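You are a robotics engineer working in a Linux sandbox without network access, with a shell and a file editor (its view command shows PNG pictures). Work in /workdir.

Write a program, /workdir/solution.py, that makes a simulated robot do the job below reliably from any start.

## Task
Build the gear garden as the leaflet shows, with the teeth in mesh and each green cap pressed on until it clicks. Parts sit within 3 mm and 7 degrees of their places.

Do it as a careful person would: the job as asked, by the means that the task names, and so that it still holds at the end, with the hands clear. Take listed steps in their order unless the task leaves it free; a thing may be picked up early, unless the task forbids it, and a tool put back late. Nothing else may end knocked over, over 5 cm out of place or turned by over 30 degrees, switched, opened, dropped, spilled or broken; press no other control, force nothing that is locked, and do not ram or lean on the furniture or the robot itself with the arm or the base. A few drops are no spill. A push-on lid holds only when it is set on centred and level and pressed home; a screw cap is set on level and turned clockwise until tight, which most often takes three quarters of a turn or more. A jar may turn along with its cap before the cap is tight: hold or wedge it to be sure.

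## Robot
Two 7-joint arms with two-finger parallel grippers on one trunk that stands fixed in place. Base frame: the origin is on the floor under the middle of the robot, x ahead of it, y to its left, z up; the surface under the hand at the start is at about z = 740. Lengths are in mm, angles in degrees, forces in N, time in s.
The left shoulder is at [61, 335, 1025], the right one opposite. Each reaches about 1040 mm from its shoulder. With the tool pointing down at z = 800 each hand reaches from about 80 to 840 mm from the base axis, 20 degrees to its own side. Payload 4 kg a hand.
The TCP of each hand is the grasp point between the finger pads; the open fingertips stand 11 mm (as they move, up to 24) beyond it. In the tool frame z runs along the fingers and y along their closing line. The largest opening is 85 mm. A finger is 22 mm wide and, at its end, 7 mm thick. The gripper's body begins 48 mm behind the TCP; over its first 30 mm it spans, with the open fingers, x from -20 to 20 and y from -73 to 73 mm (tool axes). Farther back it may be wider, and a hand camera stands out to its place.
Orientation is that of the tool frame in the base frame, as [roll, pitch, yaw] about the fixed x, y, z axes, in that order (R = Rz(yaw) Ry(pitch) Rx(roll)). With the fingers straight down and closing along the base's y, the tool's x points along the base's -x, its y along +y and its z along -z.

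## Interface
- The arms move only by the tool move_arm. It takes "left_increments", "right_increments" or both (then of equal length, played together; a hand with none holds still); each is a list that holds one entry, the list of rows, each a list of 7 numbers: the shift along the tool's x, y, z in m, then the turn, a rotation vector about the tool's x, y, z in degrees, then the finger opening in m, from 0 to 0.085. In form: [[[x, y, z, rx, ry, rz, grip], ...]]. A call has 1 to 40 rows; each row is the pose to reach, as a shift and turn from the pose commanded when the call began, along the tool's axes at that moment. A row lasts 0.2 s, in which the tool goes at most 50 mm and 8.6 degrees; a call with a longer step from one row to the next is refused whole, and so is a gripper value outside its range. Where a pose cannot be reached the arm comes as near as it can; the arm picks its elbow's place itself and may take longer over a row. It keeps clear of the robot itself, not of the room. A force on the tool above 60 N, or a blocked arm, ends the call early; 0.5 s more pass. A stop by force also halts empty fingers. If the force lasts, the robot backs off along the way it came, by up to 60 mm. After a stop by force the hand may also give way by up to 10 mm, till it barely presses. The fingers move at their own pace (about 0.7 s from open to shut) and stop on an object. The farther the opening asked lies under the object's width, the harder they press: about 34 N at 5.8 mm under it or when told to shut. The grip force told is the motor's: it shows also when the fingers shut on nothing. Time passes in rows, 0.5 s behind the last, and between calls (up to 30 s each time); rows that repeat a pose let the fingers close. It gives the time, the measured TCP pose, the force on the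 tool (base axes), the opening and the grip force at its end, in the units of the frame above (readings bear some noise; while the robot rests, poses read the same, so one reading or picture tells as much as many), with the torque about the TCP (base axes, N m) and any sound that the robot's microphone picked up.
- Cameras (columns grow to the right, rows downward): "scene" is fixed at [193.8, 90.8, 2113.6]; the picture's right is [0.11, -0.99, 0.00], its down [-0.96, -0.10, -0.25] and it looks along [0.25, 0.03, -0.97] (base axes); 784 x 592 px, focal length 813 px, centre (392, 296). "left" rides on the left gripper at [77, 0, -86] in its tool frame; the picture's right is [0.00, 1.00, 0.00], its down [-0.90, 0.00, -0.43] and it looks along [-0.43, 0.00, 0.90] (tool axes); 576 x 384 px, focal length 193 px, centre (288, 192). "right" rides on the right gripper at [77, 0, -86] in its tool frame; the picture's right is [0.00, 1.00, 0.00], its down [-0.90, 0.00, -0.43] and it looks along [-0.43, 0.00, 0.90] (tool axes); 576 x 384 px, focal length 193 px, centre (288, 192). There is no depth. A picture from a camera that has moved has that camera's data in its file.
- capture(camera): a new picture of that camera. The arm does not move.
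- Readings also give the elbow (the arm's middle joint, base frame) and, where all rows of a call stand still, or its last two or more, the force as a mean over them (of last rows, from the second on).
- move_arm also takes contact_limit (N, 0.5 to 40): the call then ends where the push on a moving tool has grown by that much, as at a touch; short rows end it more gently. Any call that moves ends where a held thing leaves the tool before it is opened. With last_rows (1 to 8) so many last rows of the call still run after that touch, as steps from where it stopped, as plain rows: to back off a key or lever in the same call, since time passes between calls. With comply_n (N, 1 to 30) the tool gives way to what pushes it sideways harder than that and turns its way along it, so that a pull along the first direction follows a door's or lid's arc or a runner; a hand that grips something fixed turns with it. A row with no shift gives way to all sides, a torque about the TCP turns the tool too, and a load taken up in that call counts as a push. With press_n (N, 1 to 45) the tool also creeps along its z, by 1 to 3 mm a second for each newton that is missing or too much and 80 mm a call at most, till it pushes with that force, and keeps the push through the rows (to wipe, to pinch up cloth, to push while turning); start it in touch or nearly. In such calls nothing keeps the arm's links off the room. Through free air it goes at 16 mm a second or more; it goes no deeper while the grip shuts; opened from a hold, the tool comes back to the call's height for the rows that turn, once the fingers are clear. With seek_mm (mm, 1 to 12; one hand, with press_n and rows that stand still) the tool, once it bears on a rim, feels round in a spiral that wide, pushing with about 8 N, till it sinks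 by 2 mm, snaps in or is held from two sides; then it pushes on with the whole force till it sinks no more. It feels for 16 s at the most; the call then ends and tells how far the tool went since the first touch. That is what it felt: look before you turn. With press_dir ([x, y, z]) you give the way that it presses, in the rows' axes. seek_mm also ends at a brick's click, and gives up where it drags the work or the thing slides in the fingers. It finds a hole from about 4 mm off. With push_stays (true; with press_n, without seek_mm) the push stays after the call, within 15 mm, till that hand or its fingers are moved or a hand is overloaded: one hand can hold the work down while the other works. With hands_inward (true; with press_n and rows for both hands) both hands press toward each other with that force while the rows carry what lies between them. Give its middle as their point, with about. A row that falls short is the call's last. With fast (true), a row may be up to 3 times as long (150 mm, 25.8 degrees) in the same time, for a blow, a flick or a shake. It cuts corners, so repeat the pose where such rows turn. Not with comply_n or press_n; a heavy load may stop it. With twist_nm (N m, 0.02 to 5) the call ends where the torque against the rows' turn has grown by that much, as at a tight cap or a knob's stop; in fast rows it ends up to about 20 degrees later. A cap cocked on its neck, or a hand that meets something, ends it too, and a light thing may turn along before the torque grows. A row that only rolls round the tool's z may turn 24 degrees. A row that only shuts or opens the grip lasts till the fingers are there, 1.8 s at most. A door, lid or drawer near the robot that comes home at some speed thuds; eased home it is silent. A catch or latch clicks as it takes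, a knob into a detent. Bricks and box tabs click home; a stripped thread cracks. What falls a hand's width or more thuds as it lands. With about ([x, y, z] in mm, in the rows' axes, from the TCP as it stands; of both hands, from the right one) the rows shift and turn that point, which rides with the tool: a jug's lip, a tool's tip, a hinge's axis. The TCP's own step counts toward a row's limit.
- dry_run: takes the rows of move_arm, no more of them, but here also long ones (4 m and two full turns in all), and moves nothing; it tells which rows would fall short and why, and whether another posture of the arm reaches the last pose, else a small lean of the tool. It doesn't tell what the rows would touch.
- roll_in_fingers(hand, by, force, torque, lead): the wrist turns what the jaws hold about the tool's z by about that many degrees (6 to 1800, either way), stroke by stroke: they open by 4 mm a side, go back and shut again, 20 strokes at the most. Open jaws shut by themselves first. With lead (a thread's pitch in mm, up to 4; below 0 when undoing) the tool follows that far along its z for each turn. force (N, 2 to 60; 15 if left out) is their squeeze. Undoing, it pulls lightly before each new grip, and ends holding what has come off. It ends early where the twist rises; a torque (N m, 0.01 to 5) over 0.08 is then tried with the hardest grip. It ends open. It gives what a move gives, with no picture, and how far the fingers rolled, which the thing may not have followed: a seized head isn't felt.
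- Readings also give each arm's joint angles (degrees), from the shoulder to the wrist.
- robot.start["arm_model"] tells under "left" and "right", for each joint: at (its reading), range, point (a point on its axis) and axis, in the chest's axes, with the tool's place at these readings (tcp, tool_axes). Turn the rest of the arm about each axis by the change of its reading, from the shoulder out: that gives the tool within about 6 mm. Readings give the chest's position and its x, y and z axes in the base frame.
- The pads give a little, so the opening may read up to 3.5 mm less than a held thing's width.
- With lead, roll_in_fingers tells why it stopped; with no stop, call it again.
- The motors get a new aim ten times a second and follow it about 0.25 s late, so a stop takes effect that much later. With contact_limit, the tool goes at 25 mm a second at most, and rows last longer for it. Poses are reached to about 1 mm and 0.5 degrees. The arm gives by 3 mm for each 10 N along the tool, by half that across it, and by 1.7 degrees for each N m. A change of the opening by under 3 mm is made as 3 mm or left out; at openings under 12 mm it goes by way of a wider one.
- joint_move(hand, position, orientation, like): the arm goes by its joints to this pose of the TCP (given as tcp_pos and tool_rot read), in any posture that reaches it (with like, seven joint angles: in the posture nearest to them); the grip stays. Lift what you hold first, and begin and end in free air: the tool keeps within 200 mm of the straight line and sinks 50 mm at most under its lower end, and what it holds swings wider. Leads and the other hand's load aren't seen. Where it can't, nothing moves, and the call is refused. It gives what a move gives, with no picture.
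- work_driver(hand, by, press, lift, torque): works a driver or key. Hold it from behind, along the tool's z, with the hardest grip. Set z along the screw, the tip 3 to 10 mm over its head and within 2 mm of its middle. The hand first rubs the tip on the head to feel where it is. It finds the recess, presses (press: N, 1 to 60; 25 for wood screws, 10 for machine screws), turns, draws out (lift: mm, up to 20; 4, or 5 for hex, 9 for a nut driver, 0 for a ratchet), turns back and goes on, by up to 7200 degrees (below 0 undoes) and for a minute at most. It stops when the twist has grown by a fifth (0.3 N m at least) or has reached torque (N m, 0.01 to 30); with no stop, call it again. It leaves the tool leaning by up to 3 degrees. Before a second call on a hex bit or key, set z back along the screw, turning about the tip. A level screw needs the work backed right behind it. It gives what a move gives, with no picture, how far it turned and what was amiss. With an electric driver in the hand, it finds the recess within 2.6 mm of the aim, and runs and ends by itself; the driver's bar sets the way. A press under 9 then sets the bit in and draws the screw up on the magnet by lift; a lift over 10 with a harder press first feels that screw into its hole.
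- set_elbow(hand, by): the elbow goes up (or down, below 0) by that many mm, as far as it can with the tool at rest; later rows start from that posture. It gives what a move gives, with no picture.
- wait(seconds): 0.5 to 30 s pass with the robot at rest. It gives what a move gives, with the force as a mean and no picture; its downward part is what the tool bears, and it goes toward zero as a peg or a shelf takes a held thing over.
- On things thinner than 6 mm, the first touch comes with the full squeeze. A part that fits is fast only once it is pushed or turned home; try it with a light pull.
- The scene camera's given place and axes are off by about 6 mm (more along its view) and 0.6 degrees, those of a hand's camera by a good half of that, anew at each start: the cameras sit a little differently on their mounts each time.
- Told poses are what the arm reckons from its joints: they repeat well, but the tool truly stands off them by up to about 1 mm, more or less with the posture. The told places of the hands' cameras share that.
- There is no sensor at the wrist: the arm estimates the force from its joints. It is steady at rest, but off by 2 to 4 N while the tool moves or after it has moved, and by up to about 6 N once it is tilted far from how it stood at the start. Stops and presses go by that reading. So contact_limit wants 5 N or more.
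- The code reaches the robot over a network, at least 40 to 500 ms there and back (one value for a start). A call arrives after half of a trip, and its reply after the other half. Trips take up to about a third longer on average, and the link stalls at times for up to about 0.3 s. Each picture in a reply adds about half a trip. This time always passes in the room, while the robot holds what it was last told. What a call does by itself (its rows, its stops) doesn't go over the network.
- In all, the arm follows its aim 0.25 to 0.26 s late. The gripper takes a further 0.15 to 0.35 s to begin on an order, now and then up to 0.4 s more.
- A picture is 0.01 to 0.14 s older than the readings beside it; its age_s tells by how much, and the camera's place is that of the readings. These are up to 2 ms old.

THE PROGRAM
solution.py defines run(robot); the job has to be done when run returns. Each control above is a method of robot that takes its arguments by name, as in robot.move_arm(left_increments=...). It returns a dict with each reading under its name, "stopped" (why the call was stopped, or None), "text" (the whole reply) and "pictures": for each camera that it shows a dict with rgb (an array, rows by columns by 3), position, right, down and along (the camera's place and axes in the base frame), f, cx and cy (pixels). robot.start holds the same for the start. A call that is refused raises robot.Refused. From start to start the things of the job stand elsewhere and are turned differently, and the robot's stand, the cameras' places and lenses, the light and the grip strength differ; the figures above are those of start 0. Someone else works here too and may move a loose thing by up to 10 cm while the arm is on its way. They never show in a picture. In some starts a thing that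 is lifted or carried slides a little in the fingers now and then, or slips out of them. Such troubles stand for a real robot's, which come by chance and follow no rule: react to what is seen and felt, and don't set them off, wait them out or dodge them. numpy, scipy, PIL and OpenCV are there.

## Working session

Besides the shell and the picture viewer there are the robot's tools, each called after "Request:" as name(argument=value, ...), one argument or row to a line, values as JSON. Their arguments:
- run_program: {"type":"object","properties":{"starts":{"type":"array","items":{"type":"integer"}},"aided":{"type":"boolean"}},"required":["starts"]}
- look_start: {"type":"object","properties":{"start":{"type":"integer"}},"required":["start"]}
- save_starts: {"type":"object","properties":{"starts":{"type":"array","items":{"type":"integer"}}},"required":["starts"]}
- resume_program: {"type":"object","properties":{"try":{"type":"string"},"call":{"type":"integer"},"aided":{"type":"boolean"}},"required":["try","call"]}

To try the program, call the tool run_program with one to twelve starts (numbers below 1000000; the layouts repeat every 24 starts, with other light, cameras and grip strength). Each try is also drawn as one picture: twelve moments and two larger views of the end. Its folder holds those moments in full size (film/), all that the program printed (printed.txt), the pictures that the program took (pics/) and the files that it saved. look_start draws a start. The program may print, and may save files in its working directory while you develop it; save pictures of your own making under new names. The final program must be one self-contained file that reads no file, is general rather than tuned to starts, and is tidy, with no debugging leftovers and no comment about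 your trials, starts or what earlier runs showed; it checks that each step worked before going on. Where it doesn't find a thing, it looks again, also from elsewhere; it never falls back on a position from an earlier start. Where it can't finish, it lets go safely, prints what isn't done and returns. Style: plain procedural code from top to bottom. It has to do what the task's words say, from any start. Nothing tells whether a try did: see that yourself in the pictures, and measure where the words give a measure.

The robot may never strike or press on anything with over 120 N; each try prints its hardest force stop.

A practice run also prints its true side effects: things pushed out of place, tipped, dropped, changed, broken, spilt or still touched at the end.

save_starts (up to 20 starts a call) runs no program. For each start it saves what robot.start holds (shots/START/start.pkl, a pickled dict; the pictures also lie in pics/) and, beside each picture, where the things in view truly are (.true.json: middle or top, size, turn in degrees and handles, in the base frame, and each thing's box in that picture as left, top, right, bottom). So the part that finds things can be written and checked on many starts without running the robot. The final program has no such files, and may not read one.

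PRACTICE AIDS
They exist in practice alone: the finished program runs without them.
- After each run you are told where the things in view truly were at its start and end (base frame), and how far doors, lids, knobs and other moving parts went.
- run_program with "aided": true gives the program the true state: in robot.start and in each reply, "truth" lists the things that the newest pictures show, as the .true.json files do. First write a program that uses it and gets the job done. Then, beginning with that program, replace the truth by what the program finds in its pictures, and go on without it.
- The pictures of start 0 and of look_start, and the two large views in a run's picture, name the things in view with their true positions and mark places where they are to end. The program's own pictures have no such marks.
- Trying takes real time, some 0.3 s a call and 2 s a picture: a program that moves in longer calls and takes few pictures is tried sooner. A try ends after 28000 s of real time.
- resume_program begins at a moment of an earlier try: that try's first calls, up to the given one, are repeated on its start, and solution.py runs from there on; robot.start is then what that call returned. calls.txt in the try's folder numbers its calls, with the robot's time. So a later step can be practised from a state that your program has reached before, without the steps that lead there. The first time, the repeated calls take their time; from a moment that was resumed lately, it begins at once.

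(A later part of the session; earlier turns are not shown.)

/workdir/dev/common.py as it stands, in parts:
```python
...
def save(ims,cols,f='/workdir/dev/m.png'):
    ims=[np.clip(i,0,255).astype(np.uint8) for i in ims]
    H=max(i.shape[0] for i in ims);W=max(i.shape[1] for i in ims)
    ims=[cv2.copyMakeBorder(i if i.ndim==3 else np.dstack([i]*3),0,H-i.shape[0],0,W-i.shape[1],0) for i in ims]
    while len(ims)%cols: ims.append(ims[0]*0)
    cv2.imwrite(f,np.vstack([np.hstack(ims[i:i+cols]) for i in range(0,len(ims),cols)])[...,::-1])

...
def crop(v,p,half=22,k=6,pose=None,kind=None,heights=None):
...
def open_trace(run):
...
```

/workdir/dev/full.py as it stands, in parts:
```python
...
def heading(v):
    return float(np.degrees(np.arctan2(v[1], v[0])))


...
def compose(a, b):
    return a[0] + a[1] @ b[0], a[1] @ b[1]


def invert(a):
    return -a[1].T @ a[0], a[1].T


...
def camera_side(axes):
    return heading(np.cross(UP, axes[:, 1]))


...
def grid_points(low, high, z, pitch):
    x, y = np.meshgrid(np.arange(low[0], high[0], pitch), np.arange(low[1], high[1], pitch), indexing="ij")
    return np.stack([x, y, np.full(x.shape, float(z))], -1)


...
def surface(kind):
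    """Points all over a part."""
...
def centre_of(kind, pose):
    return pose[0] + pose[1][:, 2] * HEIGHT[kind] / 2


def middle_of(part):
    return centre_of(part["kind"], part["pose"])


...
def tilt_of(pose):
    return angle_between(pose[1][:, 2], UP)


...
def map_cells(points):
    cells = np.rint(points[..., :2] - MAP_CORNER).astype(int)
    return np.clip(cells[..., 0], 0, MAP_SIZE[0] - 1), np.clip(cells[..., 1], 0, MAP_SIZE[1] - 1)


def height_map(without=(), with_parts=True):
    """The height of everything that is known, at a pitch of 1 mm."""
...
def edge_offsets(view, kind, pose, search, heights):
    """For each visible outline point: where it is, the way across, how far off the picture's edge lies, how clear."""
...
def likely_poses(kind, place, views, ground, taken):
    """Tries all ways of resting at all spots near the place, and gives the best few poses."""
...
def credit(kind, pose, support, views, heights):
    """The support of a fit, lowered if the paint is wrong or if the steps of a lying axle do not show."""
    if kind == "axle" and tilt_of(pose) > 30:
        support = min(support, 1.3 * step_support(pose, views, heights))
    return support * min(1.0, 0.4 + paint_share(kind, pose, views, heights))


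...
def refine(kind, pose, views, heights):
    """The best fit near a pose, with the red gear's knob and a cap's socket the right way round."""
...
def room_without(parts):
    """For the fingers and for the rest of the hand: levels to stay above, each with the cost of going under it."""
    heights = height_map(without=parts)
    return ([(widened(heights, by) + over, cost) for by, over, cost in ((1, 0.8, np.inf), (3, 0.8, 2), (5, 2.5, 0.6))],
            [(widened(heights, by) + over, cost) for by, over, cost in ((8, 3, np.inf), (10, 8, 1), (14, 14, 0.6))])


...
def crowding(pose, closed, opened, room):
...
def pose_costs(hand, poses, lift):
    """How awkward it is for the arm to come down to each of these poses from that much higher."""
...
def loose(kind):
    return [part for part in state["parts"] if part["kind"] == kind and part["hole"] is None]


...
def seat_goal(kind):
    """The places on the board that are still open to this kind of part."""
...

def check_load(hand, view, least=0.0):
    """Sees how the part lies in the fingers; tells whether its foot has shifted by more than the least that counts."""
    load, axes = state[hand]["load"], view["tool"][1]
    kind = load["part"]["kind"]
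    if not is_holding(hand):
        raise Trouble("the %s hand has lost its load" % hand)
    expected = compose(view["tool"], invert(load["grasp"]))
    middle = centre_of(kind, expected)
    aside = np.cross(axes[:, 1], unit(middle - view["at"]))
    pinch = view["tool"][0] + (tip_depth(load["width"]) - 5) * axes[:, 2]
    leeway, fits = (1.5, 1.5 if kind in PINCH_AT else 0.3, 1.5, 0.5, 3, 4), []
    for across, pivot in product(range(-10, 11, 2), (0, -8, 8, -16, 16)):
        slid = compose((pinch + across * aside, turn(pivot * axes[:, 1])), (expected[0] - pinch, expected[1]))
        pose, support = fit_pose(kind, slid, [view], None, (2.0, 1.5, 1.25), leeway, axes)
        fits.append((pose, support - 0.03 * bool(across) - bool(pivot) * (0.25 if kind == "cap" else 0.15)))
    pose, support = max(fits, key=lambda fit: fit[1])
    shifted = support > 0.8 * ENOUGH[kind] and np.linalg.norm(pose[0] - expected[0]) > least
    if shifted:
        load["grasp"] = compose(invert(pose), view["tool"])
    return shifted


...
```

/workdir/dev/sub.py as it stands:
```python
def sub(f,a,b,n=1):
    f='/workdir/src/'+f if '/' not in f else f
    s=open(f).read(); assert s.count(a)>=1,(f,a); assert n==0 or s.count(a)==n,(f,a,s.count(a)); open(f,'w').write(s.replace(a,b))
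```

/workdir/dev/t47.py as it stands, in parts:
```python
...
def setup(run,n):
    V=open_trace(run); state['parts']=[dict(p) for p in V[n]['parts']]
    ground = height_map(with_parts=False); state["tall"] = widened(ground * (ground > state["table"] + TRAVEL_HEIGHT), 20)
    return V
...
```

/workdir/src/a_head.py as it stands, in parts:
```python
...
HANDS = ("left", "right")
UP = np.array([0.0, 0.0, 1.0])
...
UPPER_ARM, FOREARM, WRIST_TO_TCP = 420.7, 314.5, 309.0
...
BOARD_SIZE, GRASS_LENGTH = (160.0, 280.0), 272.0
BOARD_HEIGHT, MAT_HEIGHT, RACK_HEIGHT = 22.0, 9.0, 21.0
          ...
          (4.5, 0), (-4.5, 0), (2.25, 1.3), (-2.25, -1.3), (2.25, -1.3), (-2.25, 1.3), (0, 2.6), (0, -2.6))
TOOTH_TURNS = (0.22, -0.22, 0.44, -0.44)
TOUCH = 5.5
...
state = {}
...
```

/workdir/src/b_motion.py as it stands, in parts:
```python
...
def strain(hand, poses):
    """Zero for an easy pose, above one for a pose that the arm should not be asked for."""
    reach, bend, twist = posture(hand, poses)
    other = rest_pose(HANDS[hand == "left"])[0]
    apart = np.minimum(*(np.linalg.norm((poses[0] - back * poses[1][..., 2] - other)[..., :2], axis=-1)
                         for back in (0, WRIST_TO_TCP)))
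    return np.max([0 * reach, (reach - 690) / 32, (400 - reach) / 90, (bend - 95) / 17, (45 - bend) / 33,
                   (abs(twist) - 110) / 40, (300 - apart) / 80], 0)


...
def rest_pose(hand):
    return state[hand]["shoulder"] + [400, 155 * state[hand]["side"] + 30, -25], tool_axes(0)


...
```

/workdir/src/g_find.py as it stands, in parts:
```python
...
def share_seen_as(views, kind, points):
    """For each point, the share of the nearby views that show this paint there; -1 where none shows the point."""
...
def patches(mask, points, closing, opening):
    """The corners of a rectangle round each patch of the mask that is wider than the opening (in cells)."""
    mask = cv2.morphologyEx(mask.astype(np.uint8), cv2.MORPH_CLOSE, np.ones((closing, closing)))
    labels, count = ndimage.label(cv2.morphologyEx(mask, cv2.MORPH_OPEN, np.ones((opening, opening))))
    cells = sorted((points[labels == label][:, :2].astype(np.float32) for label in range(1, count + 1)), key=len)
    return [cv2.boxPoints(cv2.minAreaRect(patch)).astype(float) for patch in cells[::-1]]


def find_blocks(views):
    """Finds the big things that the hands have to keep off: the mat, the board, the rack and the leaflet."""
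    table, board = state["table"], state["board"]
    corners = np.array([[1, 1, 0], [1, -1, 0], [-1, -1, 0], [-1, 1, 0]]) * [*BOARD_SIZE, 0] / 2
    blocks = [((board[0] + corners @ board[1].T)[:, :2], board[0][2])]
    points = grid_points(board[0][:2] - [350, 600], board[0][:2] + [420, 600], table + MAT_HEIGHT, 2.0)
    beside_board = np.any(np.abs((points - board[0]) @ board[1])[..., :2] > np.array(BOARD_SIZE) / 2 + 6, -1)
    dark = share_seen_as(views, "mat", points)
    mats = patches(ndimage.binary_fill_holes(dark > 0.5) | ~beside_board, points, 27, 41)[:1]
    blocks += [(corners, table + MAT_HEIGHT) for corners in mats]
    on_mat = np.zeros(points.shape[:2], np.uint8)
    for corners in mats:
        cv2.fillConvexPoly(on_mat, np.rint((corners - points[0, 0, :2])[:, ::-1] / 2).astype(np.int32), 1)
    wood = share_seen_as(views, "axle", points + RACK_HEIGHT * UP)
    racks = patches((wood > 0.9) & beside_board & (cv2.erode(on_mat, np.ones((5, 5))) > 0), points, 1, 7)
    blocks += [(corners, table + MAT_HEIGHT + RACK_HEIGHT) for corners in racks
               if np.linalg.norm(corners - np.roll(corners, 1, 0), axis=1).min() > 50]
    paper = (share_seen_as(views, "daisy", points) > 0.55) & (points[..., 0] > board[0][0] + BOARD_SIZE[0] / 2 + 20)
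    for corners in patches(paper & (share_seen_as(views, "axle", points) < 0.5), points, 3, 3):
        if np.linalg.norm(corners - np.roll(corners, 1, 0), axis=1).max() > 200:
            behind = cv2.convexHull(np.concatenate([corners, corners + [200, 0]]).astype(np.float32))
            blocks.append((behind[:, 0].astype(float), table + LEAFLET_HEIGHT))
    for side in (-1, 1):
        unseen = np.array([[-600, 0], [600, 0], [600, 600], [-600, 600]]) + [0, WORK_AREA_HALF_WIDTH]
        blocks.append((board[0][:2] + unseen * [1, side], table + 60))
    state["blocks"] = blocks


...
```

```bash
cd /workdir && cat > dev/t48.py <<'E'
from t47 import *
V=open_trace('027_start67'); ims=[]
for n,c in ((36,[464,-144,754]),(37,[464,-144,754]),(40,[466,-144,752]),(41,[466,-144,752]),(46,[442,-139,750]),(47,[442,-139,750]),(54,[434,-180,749]),(55,[434,-180,749])):
    ims.append(crop(V[n],np.array(c,float),half=45,k=4))
ims.append(cv2.resize(V[39]['rgb'][150:330,198:378],None,fx=2,fy=2,interpolation=cv2.INTER_CUBIC))
ims.append(cv2.resize(V[43]['rgb'][150:330,198:378],None,fx=2,fy=2,interpolation=cv2.INTER_CUBIC))
for n in (37,41,47,55): print([(t['centre'],t['tilt'],t['yaw']) for t in V[n]['truth'] if t['name']=='wooden axle' and t['centre'][0]<500 and t['centre'][1]<-100])
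save(ims,5)
E
cd dev && rm -f m.png && timeout 200 python t48.py
```

```text
[([444.0, -140.0, 748.0], 100, -179.0), ([465.0, -144.0, 754.0], 118, -70.0)]
[([442.0, -138.0, 748.0], 99, 159.0), ([465.0, -144.0, 754.0], 119, -73.0)]
[([442.0, -138.0, 748.0], 99, 159.0)]
[([434.0, -181.0, 749.0], 100, -52.0)]
```

View /workdir/dev/m.png

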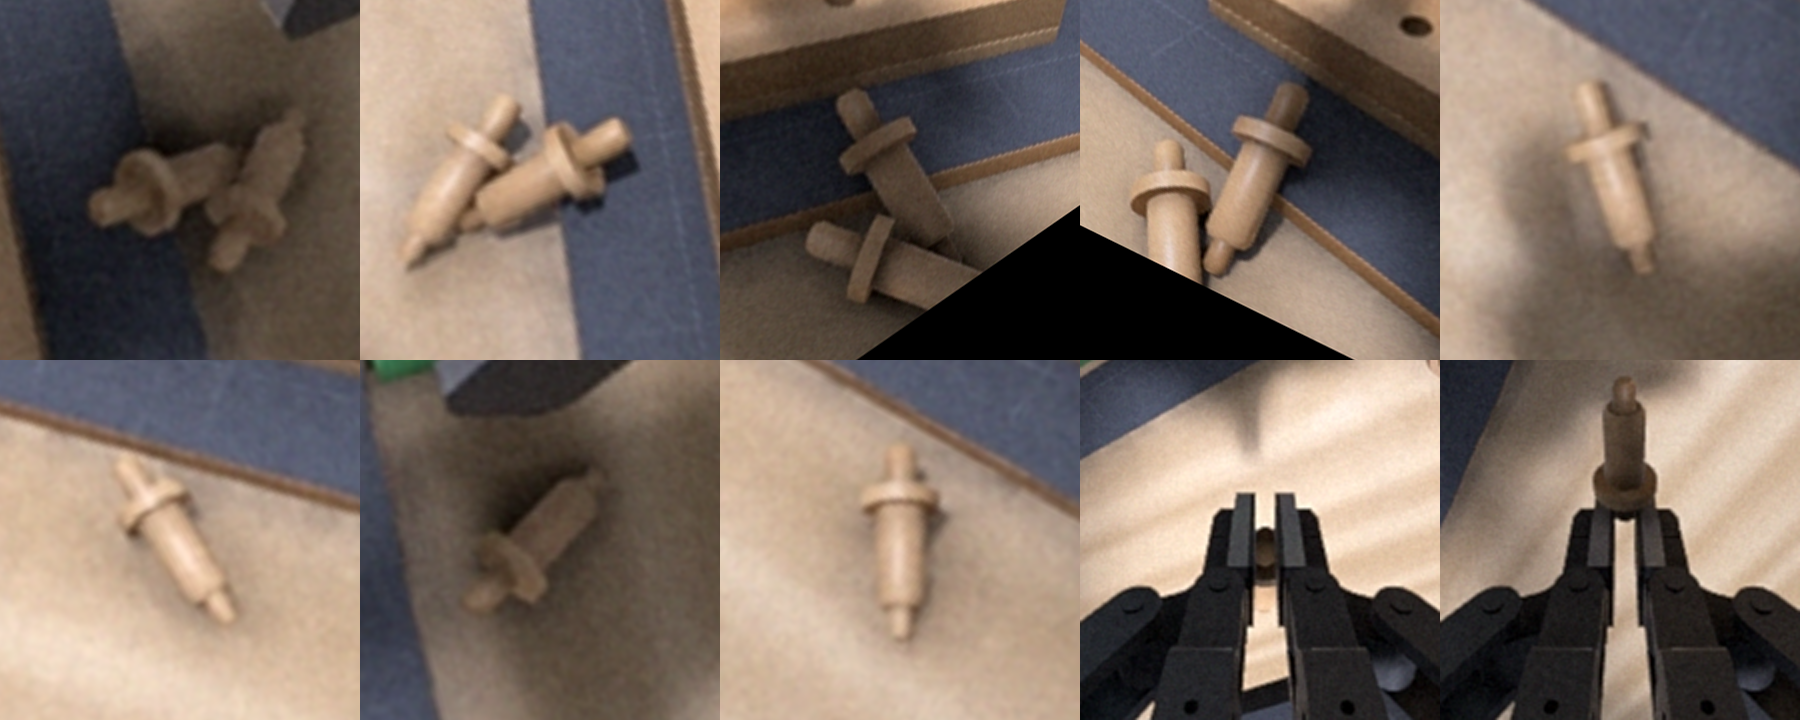

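```bash
cd /workdir && grep -h "blocks" runs/02[0-7]*/log.txt | cut -c19-230 | sed 's/\.0//g; s/, /,/g' ; cat dev/t19.py | head -60; cat dev/t40.py; cat dev/t32.py
```

```text
[([515,24],[675,305],771),([466,-195],[960,526],749),([507,-162],[591,-32],770),([831,-48],[1095,374],1000)]
[([515,-25],[675,255],771),([469,-243],[959,473],749),([505,-213],[589,-83],770),([831,-97],[1105,327],1000)]
[([516,-25],[676,255],771),([470,-243],[956,475],749),([506,-211],[590,-83],770),([829,-99],[1113,327],1000)]
[([514,25],[674,305],770),([468,-195],[948,523],748),([506,-161],[590,-33],769),([830,-49],[1092,375],999)]
[([515,25],[675,305],771),([469,-195],[951,525],749),([507,-161],[591,-33],770),([831,-47],[1107,377],1000)]
[([515,125],[675,405],771),([467,-95],[961,623],749),([507,-59],[587,67],770),([831,51],[1147,473],1000)]
[([515,25],[675,306],771),([469,-193],[953,523],749),([507,-161],[589,-33],770),([831,-49],[1107,377],1000)]
[([516,25],[676,306],772),([470,-192],[952,526],750),([506,-160],[590,-32],771),([832,-48],[1106,376],1001)]
[([515,26],[675,306],771),([469,-194],[959,526],749),([507,-160],[589,-32],770),([831,-48],[1107,378],1000)]
[([515,125],[675,405],771),([469,-95],[957,623],749),([507,-61],[589,67],770),([831,51],[1103,477],1000)]
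[([515,-25],[675,255],771),([469,-245],[957,475],749),([507,-213],[591,-85],770),([831,-99],[1103,327],1000)]
[([516,-25],[676,255],772),([468,-246],[955,477],750),([506,-211],[590,-83],771),([830,-99],[1106,321],1001)]
[([514,25],[677,306],771),([467,-194],[947,526],749),([507,-160],[591,-32],770),([831,-48],[1143,378],1000)]
[([515,25],[675,305],771),([469,-193],[953,525],749),([507,-161],[591,-33],770),([831,-49],[1105,377],1000)]
[([514,25],[674,306],771),([463,-195],[957,732],749),([706,531],[942,727],770),([506,-159],[590,-33],770),([609,529],[665,612],770),([622,671]
[([515,26],[675,306],771),([469,-196],[948,525],749),([507,-162],[593,-32],770),([831,-50],[1109,378],1000)]
[([515,125],[676,406],771),([469,-95],[959,625],749),([507,-63],[591,67],770),([831,51],[1105,475],1000)]
[([514,-24],[675,256],770),([467,-246],[949,476],748),([519,-210],[589,-84],769),([831,-98],[1101,328],999)]
from common import *
import sys
def world(s,d=[]):
    if not d: d.append(pickle.load(open(datasets()[10],'rb'))['start'])
    begin(types.SimpleNamespace(start=d[0])); T=truth_of(s)
    dy=[t for t in T if kind_of(t)=='daisy'][0]['centre'][1]+95
    B=(np.array([595,165+dy,771.]),np.eye(3)); state.update(board=B,table=740.)
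    for h in HANDS: state[h]['board']=B
    def r(x0,x1,y0,y1,z): return (np.array([[x0,y0+dy],[x1,y0+dy],[x1,y1+dy],[x0,y1+dy]],float),z)
    state['blocks']=[r(515,675,25,305,771),r(469,891,-195,525,749),r(505,589,-163,-33,770),r(831,1099,-49,377,1000),r(100,1099,-650,-315,800),r(100,1099,645,800,800)]
    for t in T:
        k=kind_of(t); c=np.array(t['centre'],float); R=turn(UP*t['yaw'])
        if k=='red': c[2]-=9
        if t['tilt']>5:
            if k in PROFILE: R=turn(UP*(t['yaw']+HEAD))@turn([0,t['tilt'],0])
            else: R=turn([0,-t['tilt'],0] if c[0]<500 else [-t['tilt'],0,0])@R
        state['parts'].append(dict(kind=k,pose=pose_about(k,c,R),hole=None))
HEAD=float(sys.argv[1]) if len(sys.argv)>1 else 0
def show(p):
    R=p['pick']['pose'][1]; Q=p['place']['pose'][1]
    f=lambda R:'%d%s'%(angle_between(R[:,2],-UP),'^' if R[2,0]>.05 else 'v' if R[2,0]<-.05 else '')
    return '%s%.1f:%s>%s%s%s'%(p['hand'][0],p['cost'],f(R),f(Q),'' if p['goal']['holes'] else '(spot)','C'*p['clearing'])
def play(verbose):
    out=[]
    for kind in BUILDING_ORDER:
        loose=sorted([p for p in state['parts'] if p['kind']==kind and p['hole'] is None],key=lambda p:-tilt_of(p['pose']))
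        if not loose: continue
        part=loose[0]; txt=kind[:3]+('[t%d]'%tilt_of(part['pose']) if tilt_of(part['pose'])>5 else '')
        for stage in range(4):
            p=plan_for(part,False)
            if not p: txt+=' NONE'; state['parts']=[q for q in state['parts'] if q is not part]; break
            txt+=' '+show(p); state['busy']=p['hand']
            part['pose']=compose(p['place']['pose'],invert(p['grasp']))
            if tilt_of(part['pose'])<30 and kind=='cap': part['pose']=(part['pose'][0]-[0,0,2.7*(not p['goal']['holes'])],np.eye(3))
            if p['goal']['holes']:
                part['hole']=p['goal']['holes'][p['place']['target']]; txt+='@%d'%part['hole']; break
        if 't' in txt[3:5] or 'spot' in txt or 'NONE' in txt or p['cost']>7 or verbose: out.append(txt)
    return ' | '.join(out)
if __name__=='__main__':
  for s in (map(int,sys.argv[2:]) if len(sys.argv)>2 else range(24)):
    world(s); t0=time.time(); r=play(0)
    print(s,'%.0fs'%(time.time()-t0),r,flush=True)
from t19 import *
for k,p,s in (('red',0,180),('red',20,180),('red',-10,0)):
    g=tooth_grasp(k,p,s,0); tip=g[0]+24.2*g[1][:,2]; print(k,p,s,'corners',tip+11*g[1][:,0],tip-11*g[1][:,0],'z',g[1][:,2])
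for s in range(24):
    world(s); out=[]
    for kind in BUILDING_ORDER[:12]:
        part=loose(kind)[0]
        if kind=='axle':
            h=seat_goal(kind)['holes'][0]; part.update(hole=h,pose=compose(state['board'],seat_pose(kind,h))); continue
        p=plan_for(part,'plain') or plan_for(part,'nudging'); txt=kind[:3]+('[t%d]'%tilt_of(part['pose']) if tilt_of(part['pose'])>3 else '')
        if not p: out.append(txt+' NONE'); state['parts']=[q for q in state['parts'] if q is not part]; continue
        g=invert(p['grasp'])[0]
        out.append(txt+' '+show(p)+(' B' if g[0]<-10 else '')+' o%d/%d'%(p['pick']['opening'],p['place']['opening']))
        part['pose']=compose(p['place']['pose'],invert(p['grasp'])); part['hole']=GEAR_ON_HOLE.index(kind)
    print(s,' | '.join(out[1:]),flush=True)
from common import *
import sys
for run in sys.argv[1:]:
    V=open_trace(run); n=max(i for i in range(1,len(V)) if not V[i]['parts'])
    T={}
    for v in V[1:n+1]:
        for t in v['truth']: T[tuple(np.round(t['centre'],-1))]=t
    state['blocks']=state['blocks'][:6]
    # survey views are those at the survey height
    views=[v for v in V[2:n+1] if v["at"][2]>925 and v["at"][2]<1000 and v["gap"]>80 and (v["time"]>V[9]["time"])]
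    t0=time.time(); find_parts(views)
    out=[]
    for p in state['parts']:
        d=min([np.linalg.norm(np.array(t['centre'])-[0,0,9*(p['kind']=='red')]-middle_of(p)) for t in T.values() if kind_of(t)==p['kind']]+[99])
        if d>2.5 or p['support']<.5: out.append('%s %.2f %s t%d d%.1f'%(p['kind'],p['support'],middle_of(p).round(),tilt_of(p['pose']),d))
    print(run,len(views),'%.0fs'%(time.time()-t0),Counter(p['kind'] for p in state['parts'] if p['kind'] in PROFILE),[k for k in TEETH if missing(k)],out,flush=True)
```

```bash
cd /workdir/dev && python - <<'E'
from sub import sub
sub('a_head.py','TOOTH_TURNS = (0.22, -0.22, 0.44, -0.44)','TOOTH_TURNS = (0.12, -0.12, 0.25, -0.25, 0.38, -0.38)')
sub('b_motion.py','''    other = rest_pose(HANDS[hand == "left"])[0]
    apart = np.minimum(*(np.linalg.norm((poses[0] - back * poses[1][..., 2] - other)[..., :2], axis=-1)
                         for back in (0, WRIST_TO_TCP)))
    return np.max([0 * reach, (reach - 690) / 32, (400 - reach) / 90, (bend - 95) / 17, (45 - bend) / 33,
                   (abs(twist) - 110) / 40, (300 - apart) / 80], 0)''','''    other, wrist = HANDS[hand == "left"], poses[0] - WRIST_TO_TCP * poses[1][..., 2]
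    from_hand = np.minimum(*(np.linalg.norm((point - rest_pose(other)[0])[..., :2], axis=-1) for point in (poses[0], wrist)))
    from_shoulder = np.linalg.norm(wrist - state[other]["shoulder"], axis=-1)
    return np.max([0 * reach, (reach - 690) / 32, (400 - reach) / 90, (bend - 95) / 17, (45 - bend) / 33,
                   (abs(twist) - 105) / 60, (300 - from_hand) / 80, (280 - from_shoulder) / 100], 0)''')
sub('g_find.py','''def find_blocks(views):''','''def best_box(gain, row, column):
    """The rows and the columns of the rectangle round a cell that takes in the most gain."""
    box = [slice(row - 40, row + 40), slice(column - 70, column + 70)]
    for axis in (0, 1, 0, 1):
        box[axis], middle = slice(None), (row, column)[axis]
        total = np.cumsum(gain[tuple(box)].sum(1 - axis))
        box[axis] = slice(total[:middle].argmin() + 1, middle + total[middle:].argmax() + 1)
    return tuple(box)


def find_blocks(views):''')
sub('g_find.py','''    points = grid_points(board[0][:2] - [350, 600], board[0][:2] + [420, 600], table + MAT_HEIGHT, 2.0)
    beside_board = np.any(np.abs((points - board[0]) @ board[1])[..., :2] > np.array(BOARD_SIZE) / 2 + 6, -1)
    dark = share_seen_as(views, "mat", points)
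    mats = patches(ndimage.binary_fill_holes(dark > 0.5) | ~beside_board, points, 27, 41)[:1]
    blocks += [(corners, table + MAT_HEIGHT) for corners in mats]
    on_mat = np.zeros(points.shape[:2], np.uint8)
    for corners in mats:
        cv2.fillConvexPoly(on_mat, np.rint((corners - points[0, 0, :2])[:, ::-1] / 2).astype(np.int32), 1)
    wood = share_seen_as(views, "axle", points + RACK_HEIGHT * UP)
    racks = patches((wood > 0.9) & beside_board & (cv2.erode(on_mat, np.ones((5, 5))) > 0), points, 1, 7)
    blocks += [(corners, table + MAT_HEIGHT + RACK_HEIGHT) for corners in racks
               if np.linalg.norm(corners - np.roll(corners, 1, 0), axis=1).min() > 50]
    paper = (share_seen_as(views, "daisy", points) > 0.55) & (points[..., 0] > board[0][0] + BOARD_SIZE[0] / 2 + 20)
    for corners in patches(paper & (share_seen_as(views, "axle", points) < 0.5), points, 3, 3):
        if np.linalg.norm(corners - np.roll(corners, 1, 0), axis=1).max() > 200:
''','''    cells = grid_points((-350, -600), (420, 600), -BOARD_HEIGHT, 2.0)
    points = board[0] + cells @ board[1].T
    beside_board = np.any(np.abs(cells[..., :2]) > np.array(BOARD_SIZE) / 2 + 6, -1)
    paper = (share_seen_as(views, "daisy", points) > 0.55) & (cells[..., 0] > BOARD_SIZE[0] / 2 + 20)
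    dark = share_seen_as(views, "mat", points)
    mat = best_box(np.where(beside_board & ~paper & (dark >= 0), np.sign(dark - 0.5), 0), 350 // 2, 600 // 2)
    blocks.append((points[mat][[0, 0, -1, -1], [0, -1, -1, 0], :2], table + MAT_HEIGHT))
    wood = share_seen_as(views, "axle", points + RACK_HEIGHT * UP) * beside_board
    racks = patches(wood[mat][2:-2, 2:-2] > 0.9, points[mat][2:-2, 2:-2], 1, 7)
    blocks += [(corners, table + MAT_HEIGHT + RACK_HEIGHT) for corners in racks if side_lengths(corners).min() > 50]
    for corners in patches(paper & (share_seen_as(views, "axle", points) < 0.5), points, 3, 3):
        if side_lengths(corners).max() > 200:
''')
sub('g_find.py','''def best_box(''','''def side_lengths(corners):
    return np.linalg.norm(corners - np.roll(corners, 1, 0), axis=1)


def best_box(''')
E
cat > t51.py <<'E'
from common import *
import sys
for f in sorted(glob.glob('/workdir/runs/02[0-7]*/trace.pkl')):
    run=f.split('/')[3]; V=open_trace(run); n=max(i for i in range(1,len(V)) if not V[i]['parts'])
    views=[V[1]]+[v for v in V[2:n+1] if v["at"][2]>925 and v["at"][2]<1000 and v["gap"]>80 and (v["time"]>V[9]["time"])]
    find_blocks(views); dy=state['board'][0][1]-165
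    print(run,' '.join(str((np.r_[b[0].min(0),b[0].max(0)]-[0,dy,0,dy]).round().astype(int).tolist()).replace(' ','') for b in state['blocks'][1:-2]),flush=True)
E
timeout 550 python t51.py
```

```text
020_start0 [469,-193,965,525] [507,-161,591,-31] [831,-47,1095,375]
020_start10 [470,-193,970,524] [506,-161,592,-33] [831,-48,1108,376]
020_start19 [469,-193,968,523] [506,-161,590,-31] [830,-49,1113,377]
020_start3 [470,-193,962,523] [506,-161,592,-33] [830,-49,1092,375]
020_start4 [468,-193,963,523] [506,-161,591,-33] [831,-47,1107,377]
020_start9 [469,-193,968,524] [507,-157,588,-33] [831,-49,1109,374]
023_start24 [468,-193,963,523] [506,-161,591,-33] [831,-47,1107,377]
023_start27 [472,-193,966,525] [506,-161,590,-33] [832,-49,1102,375]
023_start28 [469,-193,967,523] [505,-161,589,-33] [831,-49,1105,377]
023_start33 [469,-195,965,523] [507,-161,589,-33] [831,-49,1103,377]
023_start34 [468,-195,968,524] [505,-164,593,-31] [829,-51,1107,376]
023_start43 [469,-194,969,525] [508,-161,590,-31] [829,-48,1108,371]
027_start29 [466,-196,968,526] [507,-162,592,-33] [830,-49,1155,378]
027_start38 [471,-193,963,523] [507,-161,591,-33] [831,-49,1105,377]
027_start42 [468,-193,967,523] [506,-159,590,-33] [830,-47,1094,375]
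027_start48 [471,-195,962,523] [507,-163,592,-33] [831,-51,1109,377]
027_start57 [470,-195,971,524] [508,-161,593,-33] [829,-49,1104,376]
027_start67 [468,-197,964,524] [517,-161,590,-35] [830,-50,1105,378]
```

```bash
cd /workdir/dev && cat > t52.py <<'E'
from t47 import *
V=setup('027_start57',128); v=V[128]; part=loose('orange')[0]; room=room_without([part])
state['left']['load']=dict(part=part,grasp=v['load']['grasp'],width=21.); state['reply']=dict(state['reply'],left_finger_gap=19.1)
import full; full.is_holding=lambda h:True
g0=v['load']['grasp']; check_load('left',v); g1=state['left']['load']['grasp']
goal=seat_goal('orange'); T=compose(state['left']['board'],goal['poses'][0])
for g in (g0,g1):
  print(g[0])
  for S in goal['turns']:
    P=compose((T[0],T[1]@S),g); print(P[0],round(camera_side(P[1])),pose_costs('left',(P[0][None],P[1][None]),70),[crowding(P,21,21+2*p,room) for p in (5,3.2,1.8)],round(P[1][2,1],3))
# how many outline points the in-hand fits have
import collections; N=collections.defaultdict(list)
for run in ('027_start57','027_start67','027_start29','027_start38'):
    for v in open_trace(run)[1:]:
        if v['by']=='check_load':
            k=v['load']['kind']; e=edge_offsets(v,k,compose(v['tool'],invert(v['load']['grasp'])),1.25,None); N[k].append(0 if e is None else len(e[0]))
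for k in N: print(k,sorted(N[k])[:40:2])
E
timeout 550 python t52.py
```

```text
[-17.4    7.21  31.17]
[654.02 247.22 806.51] 148 [1.71] [1.6, 1.6, 1.6] 0.001
[656.36 261.44 806.51] -167 [1.96] [1.6, 1.6, 1.6] 0.001
[647.96 273.16 806.51] -122 [0.8] [inf, inf, inf] 0.001
[633.74 275.5  806.51] -77 [0.81] [inf, inf, inf] 0.001
[622.03 267.1  806.51] -32 [0.78] [inf, inf, inf] 0.001
[619.68 252.88 806.51] 13 [0.79] [inf, inf, inf] 0.001
[628.09 241.16 806.51] 58 [0.83] [2.2, 2.2, 1.6] 0.001
[642.31 238.82 806.51] 103 [0.84] [inf, inf, 4.2] 0.001
[-17.04   6.86  31.02]
[653.73 247.63 806.36] 149 [1.72] [inf, inf, inf] -0.002
[655.87 261.52 806.36] -166 [1.92] [inf, inf, inf] -0.002
[647.56 272.86 806.36] -121 [0.83] [inf, inf, inf] -0.002
[633.66 275.01 806.36] -76 [0.83] [inf, inf, inf] -0.002
[622.32 266.7  806.36] -31 [0.81] [inf, inf, inf] -0.002
[620.18 252.8  806.36] 14 [0.83] [inf, inf, inf] -0.002
[628.49 241.46 806.36] 59 [0.86] [inf, inf, inf] -0.002
[642.39 239.31 806.36] 104 [0.86] [inf, inf, inf] -0.002
axle [12, 13, 14, 15, 15, 16, 17, 18, 18, 19, 19, 21, 23, 24, 24, 25, 25, 25, 26, 26]
blue [124, 126, 133]
yellow [92, 92, 93, 96]
red [149, 149, 158]
orange [31, 32, 86, 86]
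purple [165, 165, 165]
pink [37, 38, 41, 137]
daisy [58, 61, 62]
cap [22, 25, 26, 26, 26, 26, 27, 27, 27, 27, 27, 27, 27, 27, 28, 28, 28, 28, 29, 29]
```

```bash
cd /workdir/dev && cat > t53.py <<'E'
from t47 import *
for n,c,m in ((55,[434,-180,762],54),(47,[442,-139,762],46),(41,[465,-144,762],40),(53,[434,-180,762],52)):
    V=setup('027_start67',n); c=np.array(c,float)
    state['parts']=[p for p in state['parts'] if np.linalg.norm(middle_of(p)-c)>20]
    views=V[m:n+1]; G=height_map(with_parts=False); H=height_map()
    print(n,[(t['centre'],t['tilt']) for t in V[n]['truth'] if t['name']=='wooden axle' and np.linalg.norm(t['centre']-c)<30],[(v['at']-c).round().tolist() for v in views])
    for pose in likely_poses('axle',c,views,G,[]):
        p,s=refine('axle',pose,views,H); pts=p[0]+surface('axle')[::7]@p[1].T
        print('  ',centre_of('axle',pose),'t%d h%d'%(tilt_of(pose),heading(pose[1][:,2])),'->',centre_of('axle',p),'t%d h%d'%(tilt_of(p),heading(p[1][:,2])),'%.2f %.2f'%(s,credit('axle',p,s,views,H)),'clear %.1f'%np.min(pts[:,2]-G[map_cells(pts)]))
E
timeout 550 python t53.py
```

```text
55 [([434.0, -181.0, 749.0], 100)] [[13.0, 43.0, 209.0], [-85.0, -59.0, 209.0]]
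   [ 433.6 -180.4  748. ] t100 h-144 -> [ 434.45 -180.48  747.95] t100 h-146 0.40 0.40 clear 0.1
   [ 433.6 -180.4  753. ] t65 h-152 -> [ 434.25 -180.36  748.64] t64 h-151 0.44 0.44 clear -4.5
   [ 433.6 -180.4  753. ] t117 h-144 -> [ 433.87 -180.09  753.18] t114 h-144 0.33 0.33 clear 1.6
   [ 435.2 -178.8  762. ] t65 h-144 -> [ 434.4  -178.89  758.02] t68 h-150 0.38 0.38 clear 5.3
   [ 433.6 -180.4  753. ] t117 h31 -> [ 430.8  -181.27  755.26] t117 h30 0.24 0.18 clear 2.5
   [ 428.8 -183.6  762. ] t65 h-136 -> [ 428.1  -185.48  763.72] t58 h-140 0.26 0.25 clear 8.7
47 [([442.0, -138.0, 748.0], 99)] [[-3.0, -3.0, 208.0], [-114.0, -38.0, 209.0]]
   [ 441.6 -137.8  748. ] t100 h-127 -> [ 441.68 -137.23  746.58] t103 h-126 0.31 0.27 clear -1.7
   [ 443.2 -139.4  753. ] t117 h-127 -> [ 442.54 -138.83  753.84] t105 h-130 0.34 0.34 clear 5.0
   [ 441.6 -139.4  762. ] t117 h-136 -> [ 441.72 -139.64  755.29] t120 h-131 0.30 0.29 clear 1.3
   [ 441.6 -139.4  753. ] t65 h-127 -> [ 442.69 -138.68  748.23] t77 h-130 0.38 0.38 clear -3.1
   [ 443.2 -137.8  748. ] t100 h-144 -> [ 440.21 -140.67  746.1 ] t99 h-145 0.22 0.22 clear -1.8
   [ 441.6 -137.8  762. ] t65 h-144 -> [ 440.99 -138.42  759.38] t68 h-142 0.26 0.26 clear 6.7
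41 [([442.0, -138.0, 748.0], 99), ([465.0, -144.0, 754.0], 119)] [[-90.0, 34.0, 105.0], [-60.0, -61.0, 105.0]]
   [ 464.6 -144.4  753. ] t117 h-160 -> [ 464.68 -143.35  753.47] t117 h-164 0.70 0.70 clear -0.3
   [ 459.8 -144.4  751. ] t82 h-152 -> [ 463.78 -143.1   751.45] t88 h-153 0.32 0.32 clear -7.2
   [ 455.  -149.2  762. ] t65 h-144 -> [ 452.99 -149.06  762.41] t66 h-140 0.29 0.29 clear 1.1
   [ 459.8 -146.   751. ] t82 h-167 -> [ 465.68 -144.08  749.85] t85 h-162 0.28 0.28 clear -9.3
   [ 463.  -141.2  757. ] t100 h-176 -> [ 463.81 -142.2   756.05] t106 h-170 0.35 0.35 clear 0.4
   [ 466.2 -142.8  748. ] t100 h-152 -> [ 466.54 -143.67  748.87] t101 h-151 0.23 0.23 clear -7.6
53 [([434.0, -181.0, 749.0], 100)] [[-8.0, 281.0, 176.0], [-28.0, 160.0, 177.0]]
   [ 433.6 -180.4  748. ] t100 h-152 -> [ 434.4  -180.58  747.37] t100 h-147 0.56 0.56 clear -0.5
   [ 433.6 -175.6  753. ] t117 h-127 -> [ 434.52 -180.74  747.66] t115 h-132 0.46 0.27 clear -4.2
   [ 432.  -167.6  762. ] t65 h-176 -> [ 431.46 -169.4   760.37] t70 h-174 0.46 0.46 clear 7.9
   [ 451.2 -175.6  760. ] t82 h-48 -> [ 453.01 -177.74  759.32] t77 h-48 0.24 0.24 clear 7.9
   [ 441.6 -177.2  753. ] t117 h-152 -> [ 442.14 -177.82  751.97] t114 h-154 0.29 0.29 clear 0.2
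   [ 432.  -175.6  753. ] t65 h176 -> [ 433.93 -178.49  749.58] t65 h-179 0.55 0.55 clear -3.5
```

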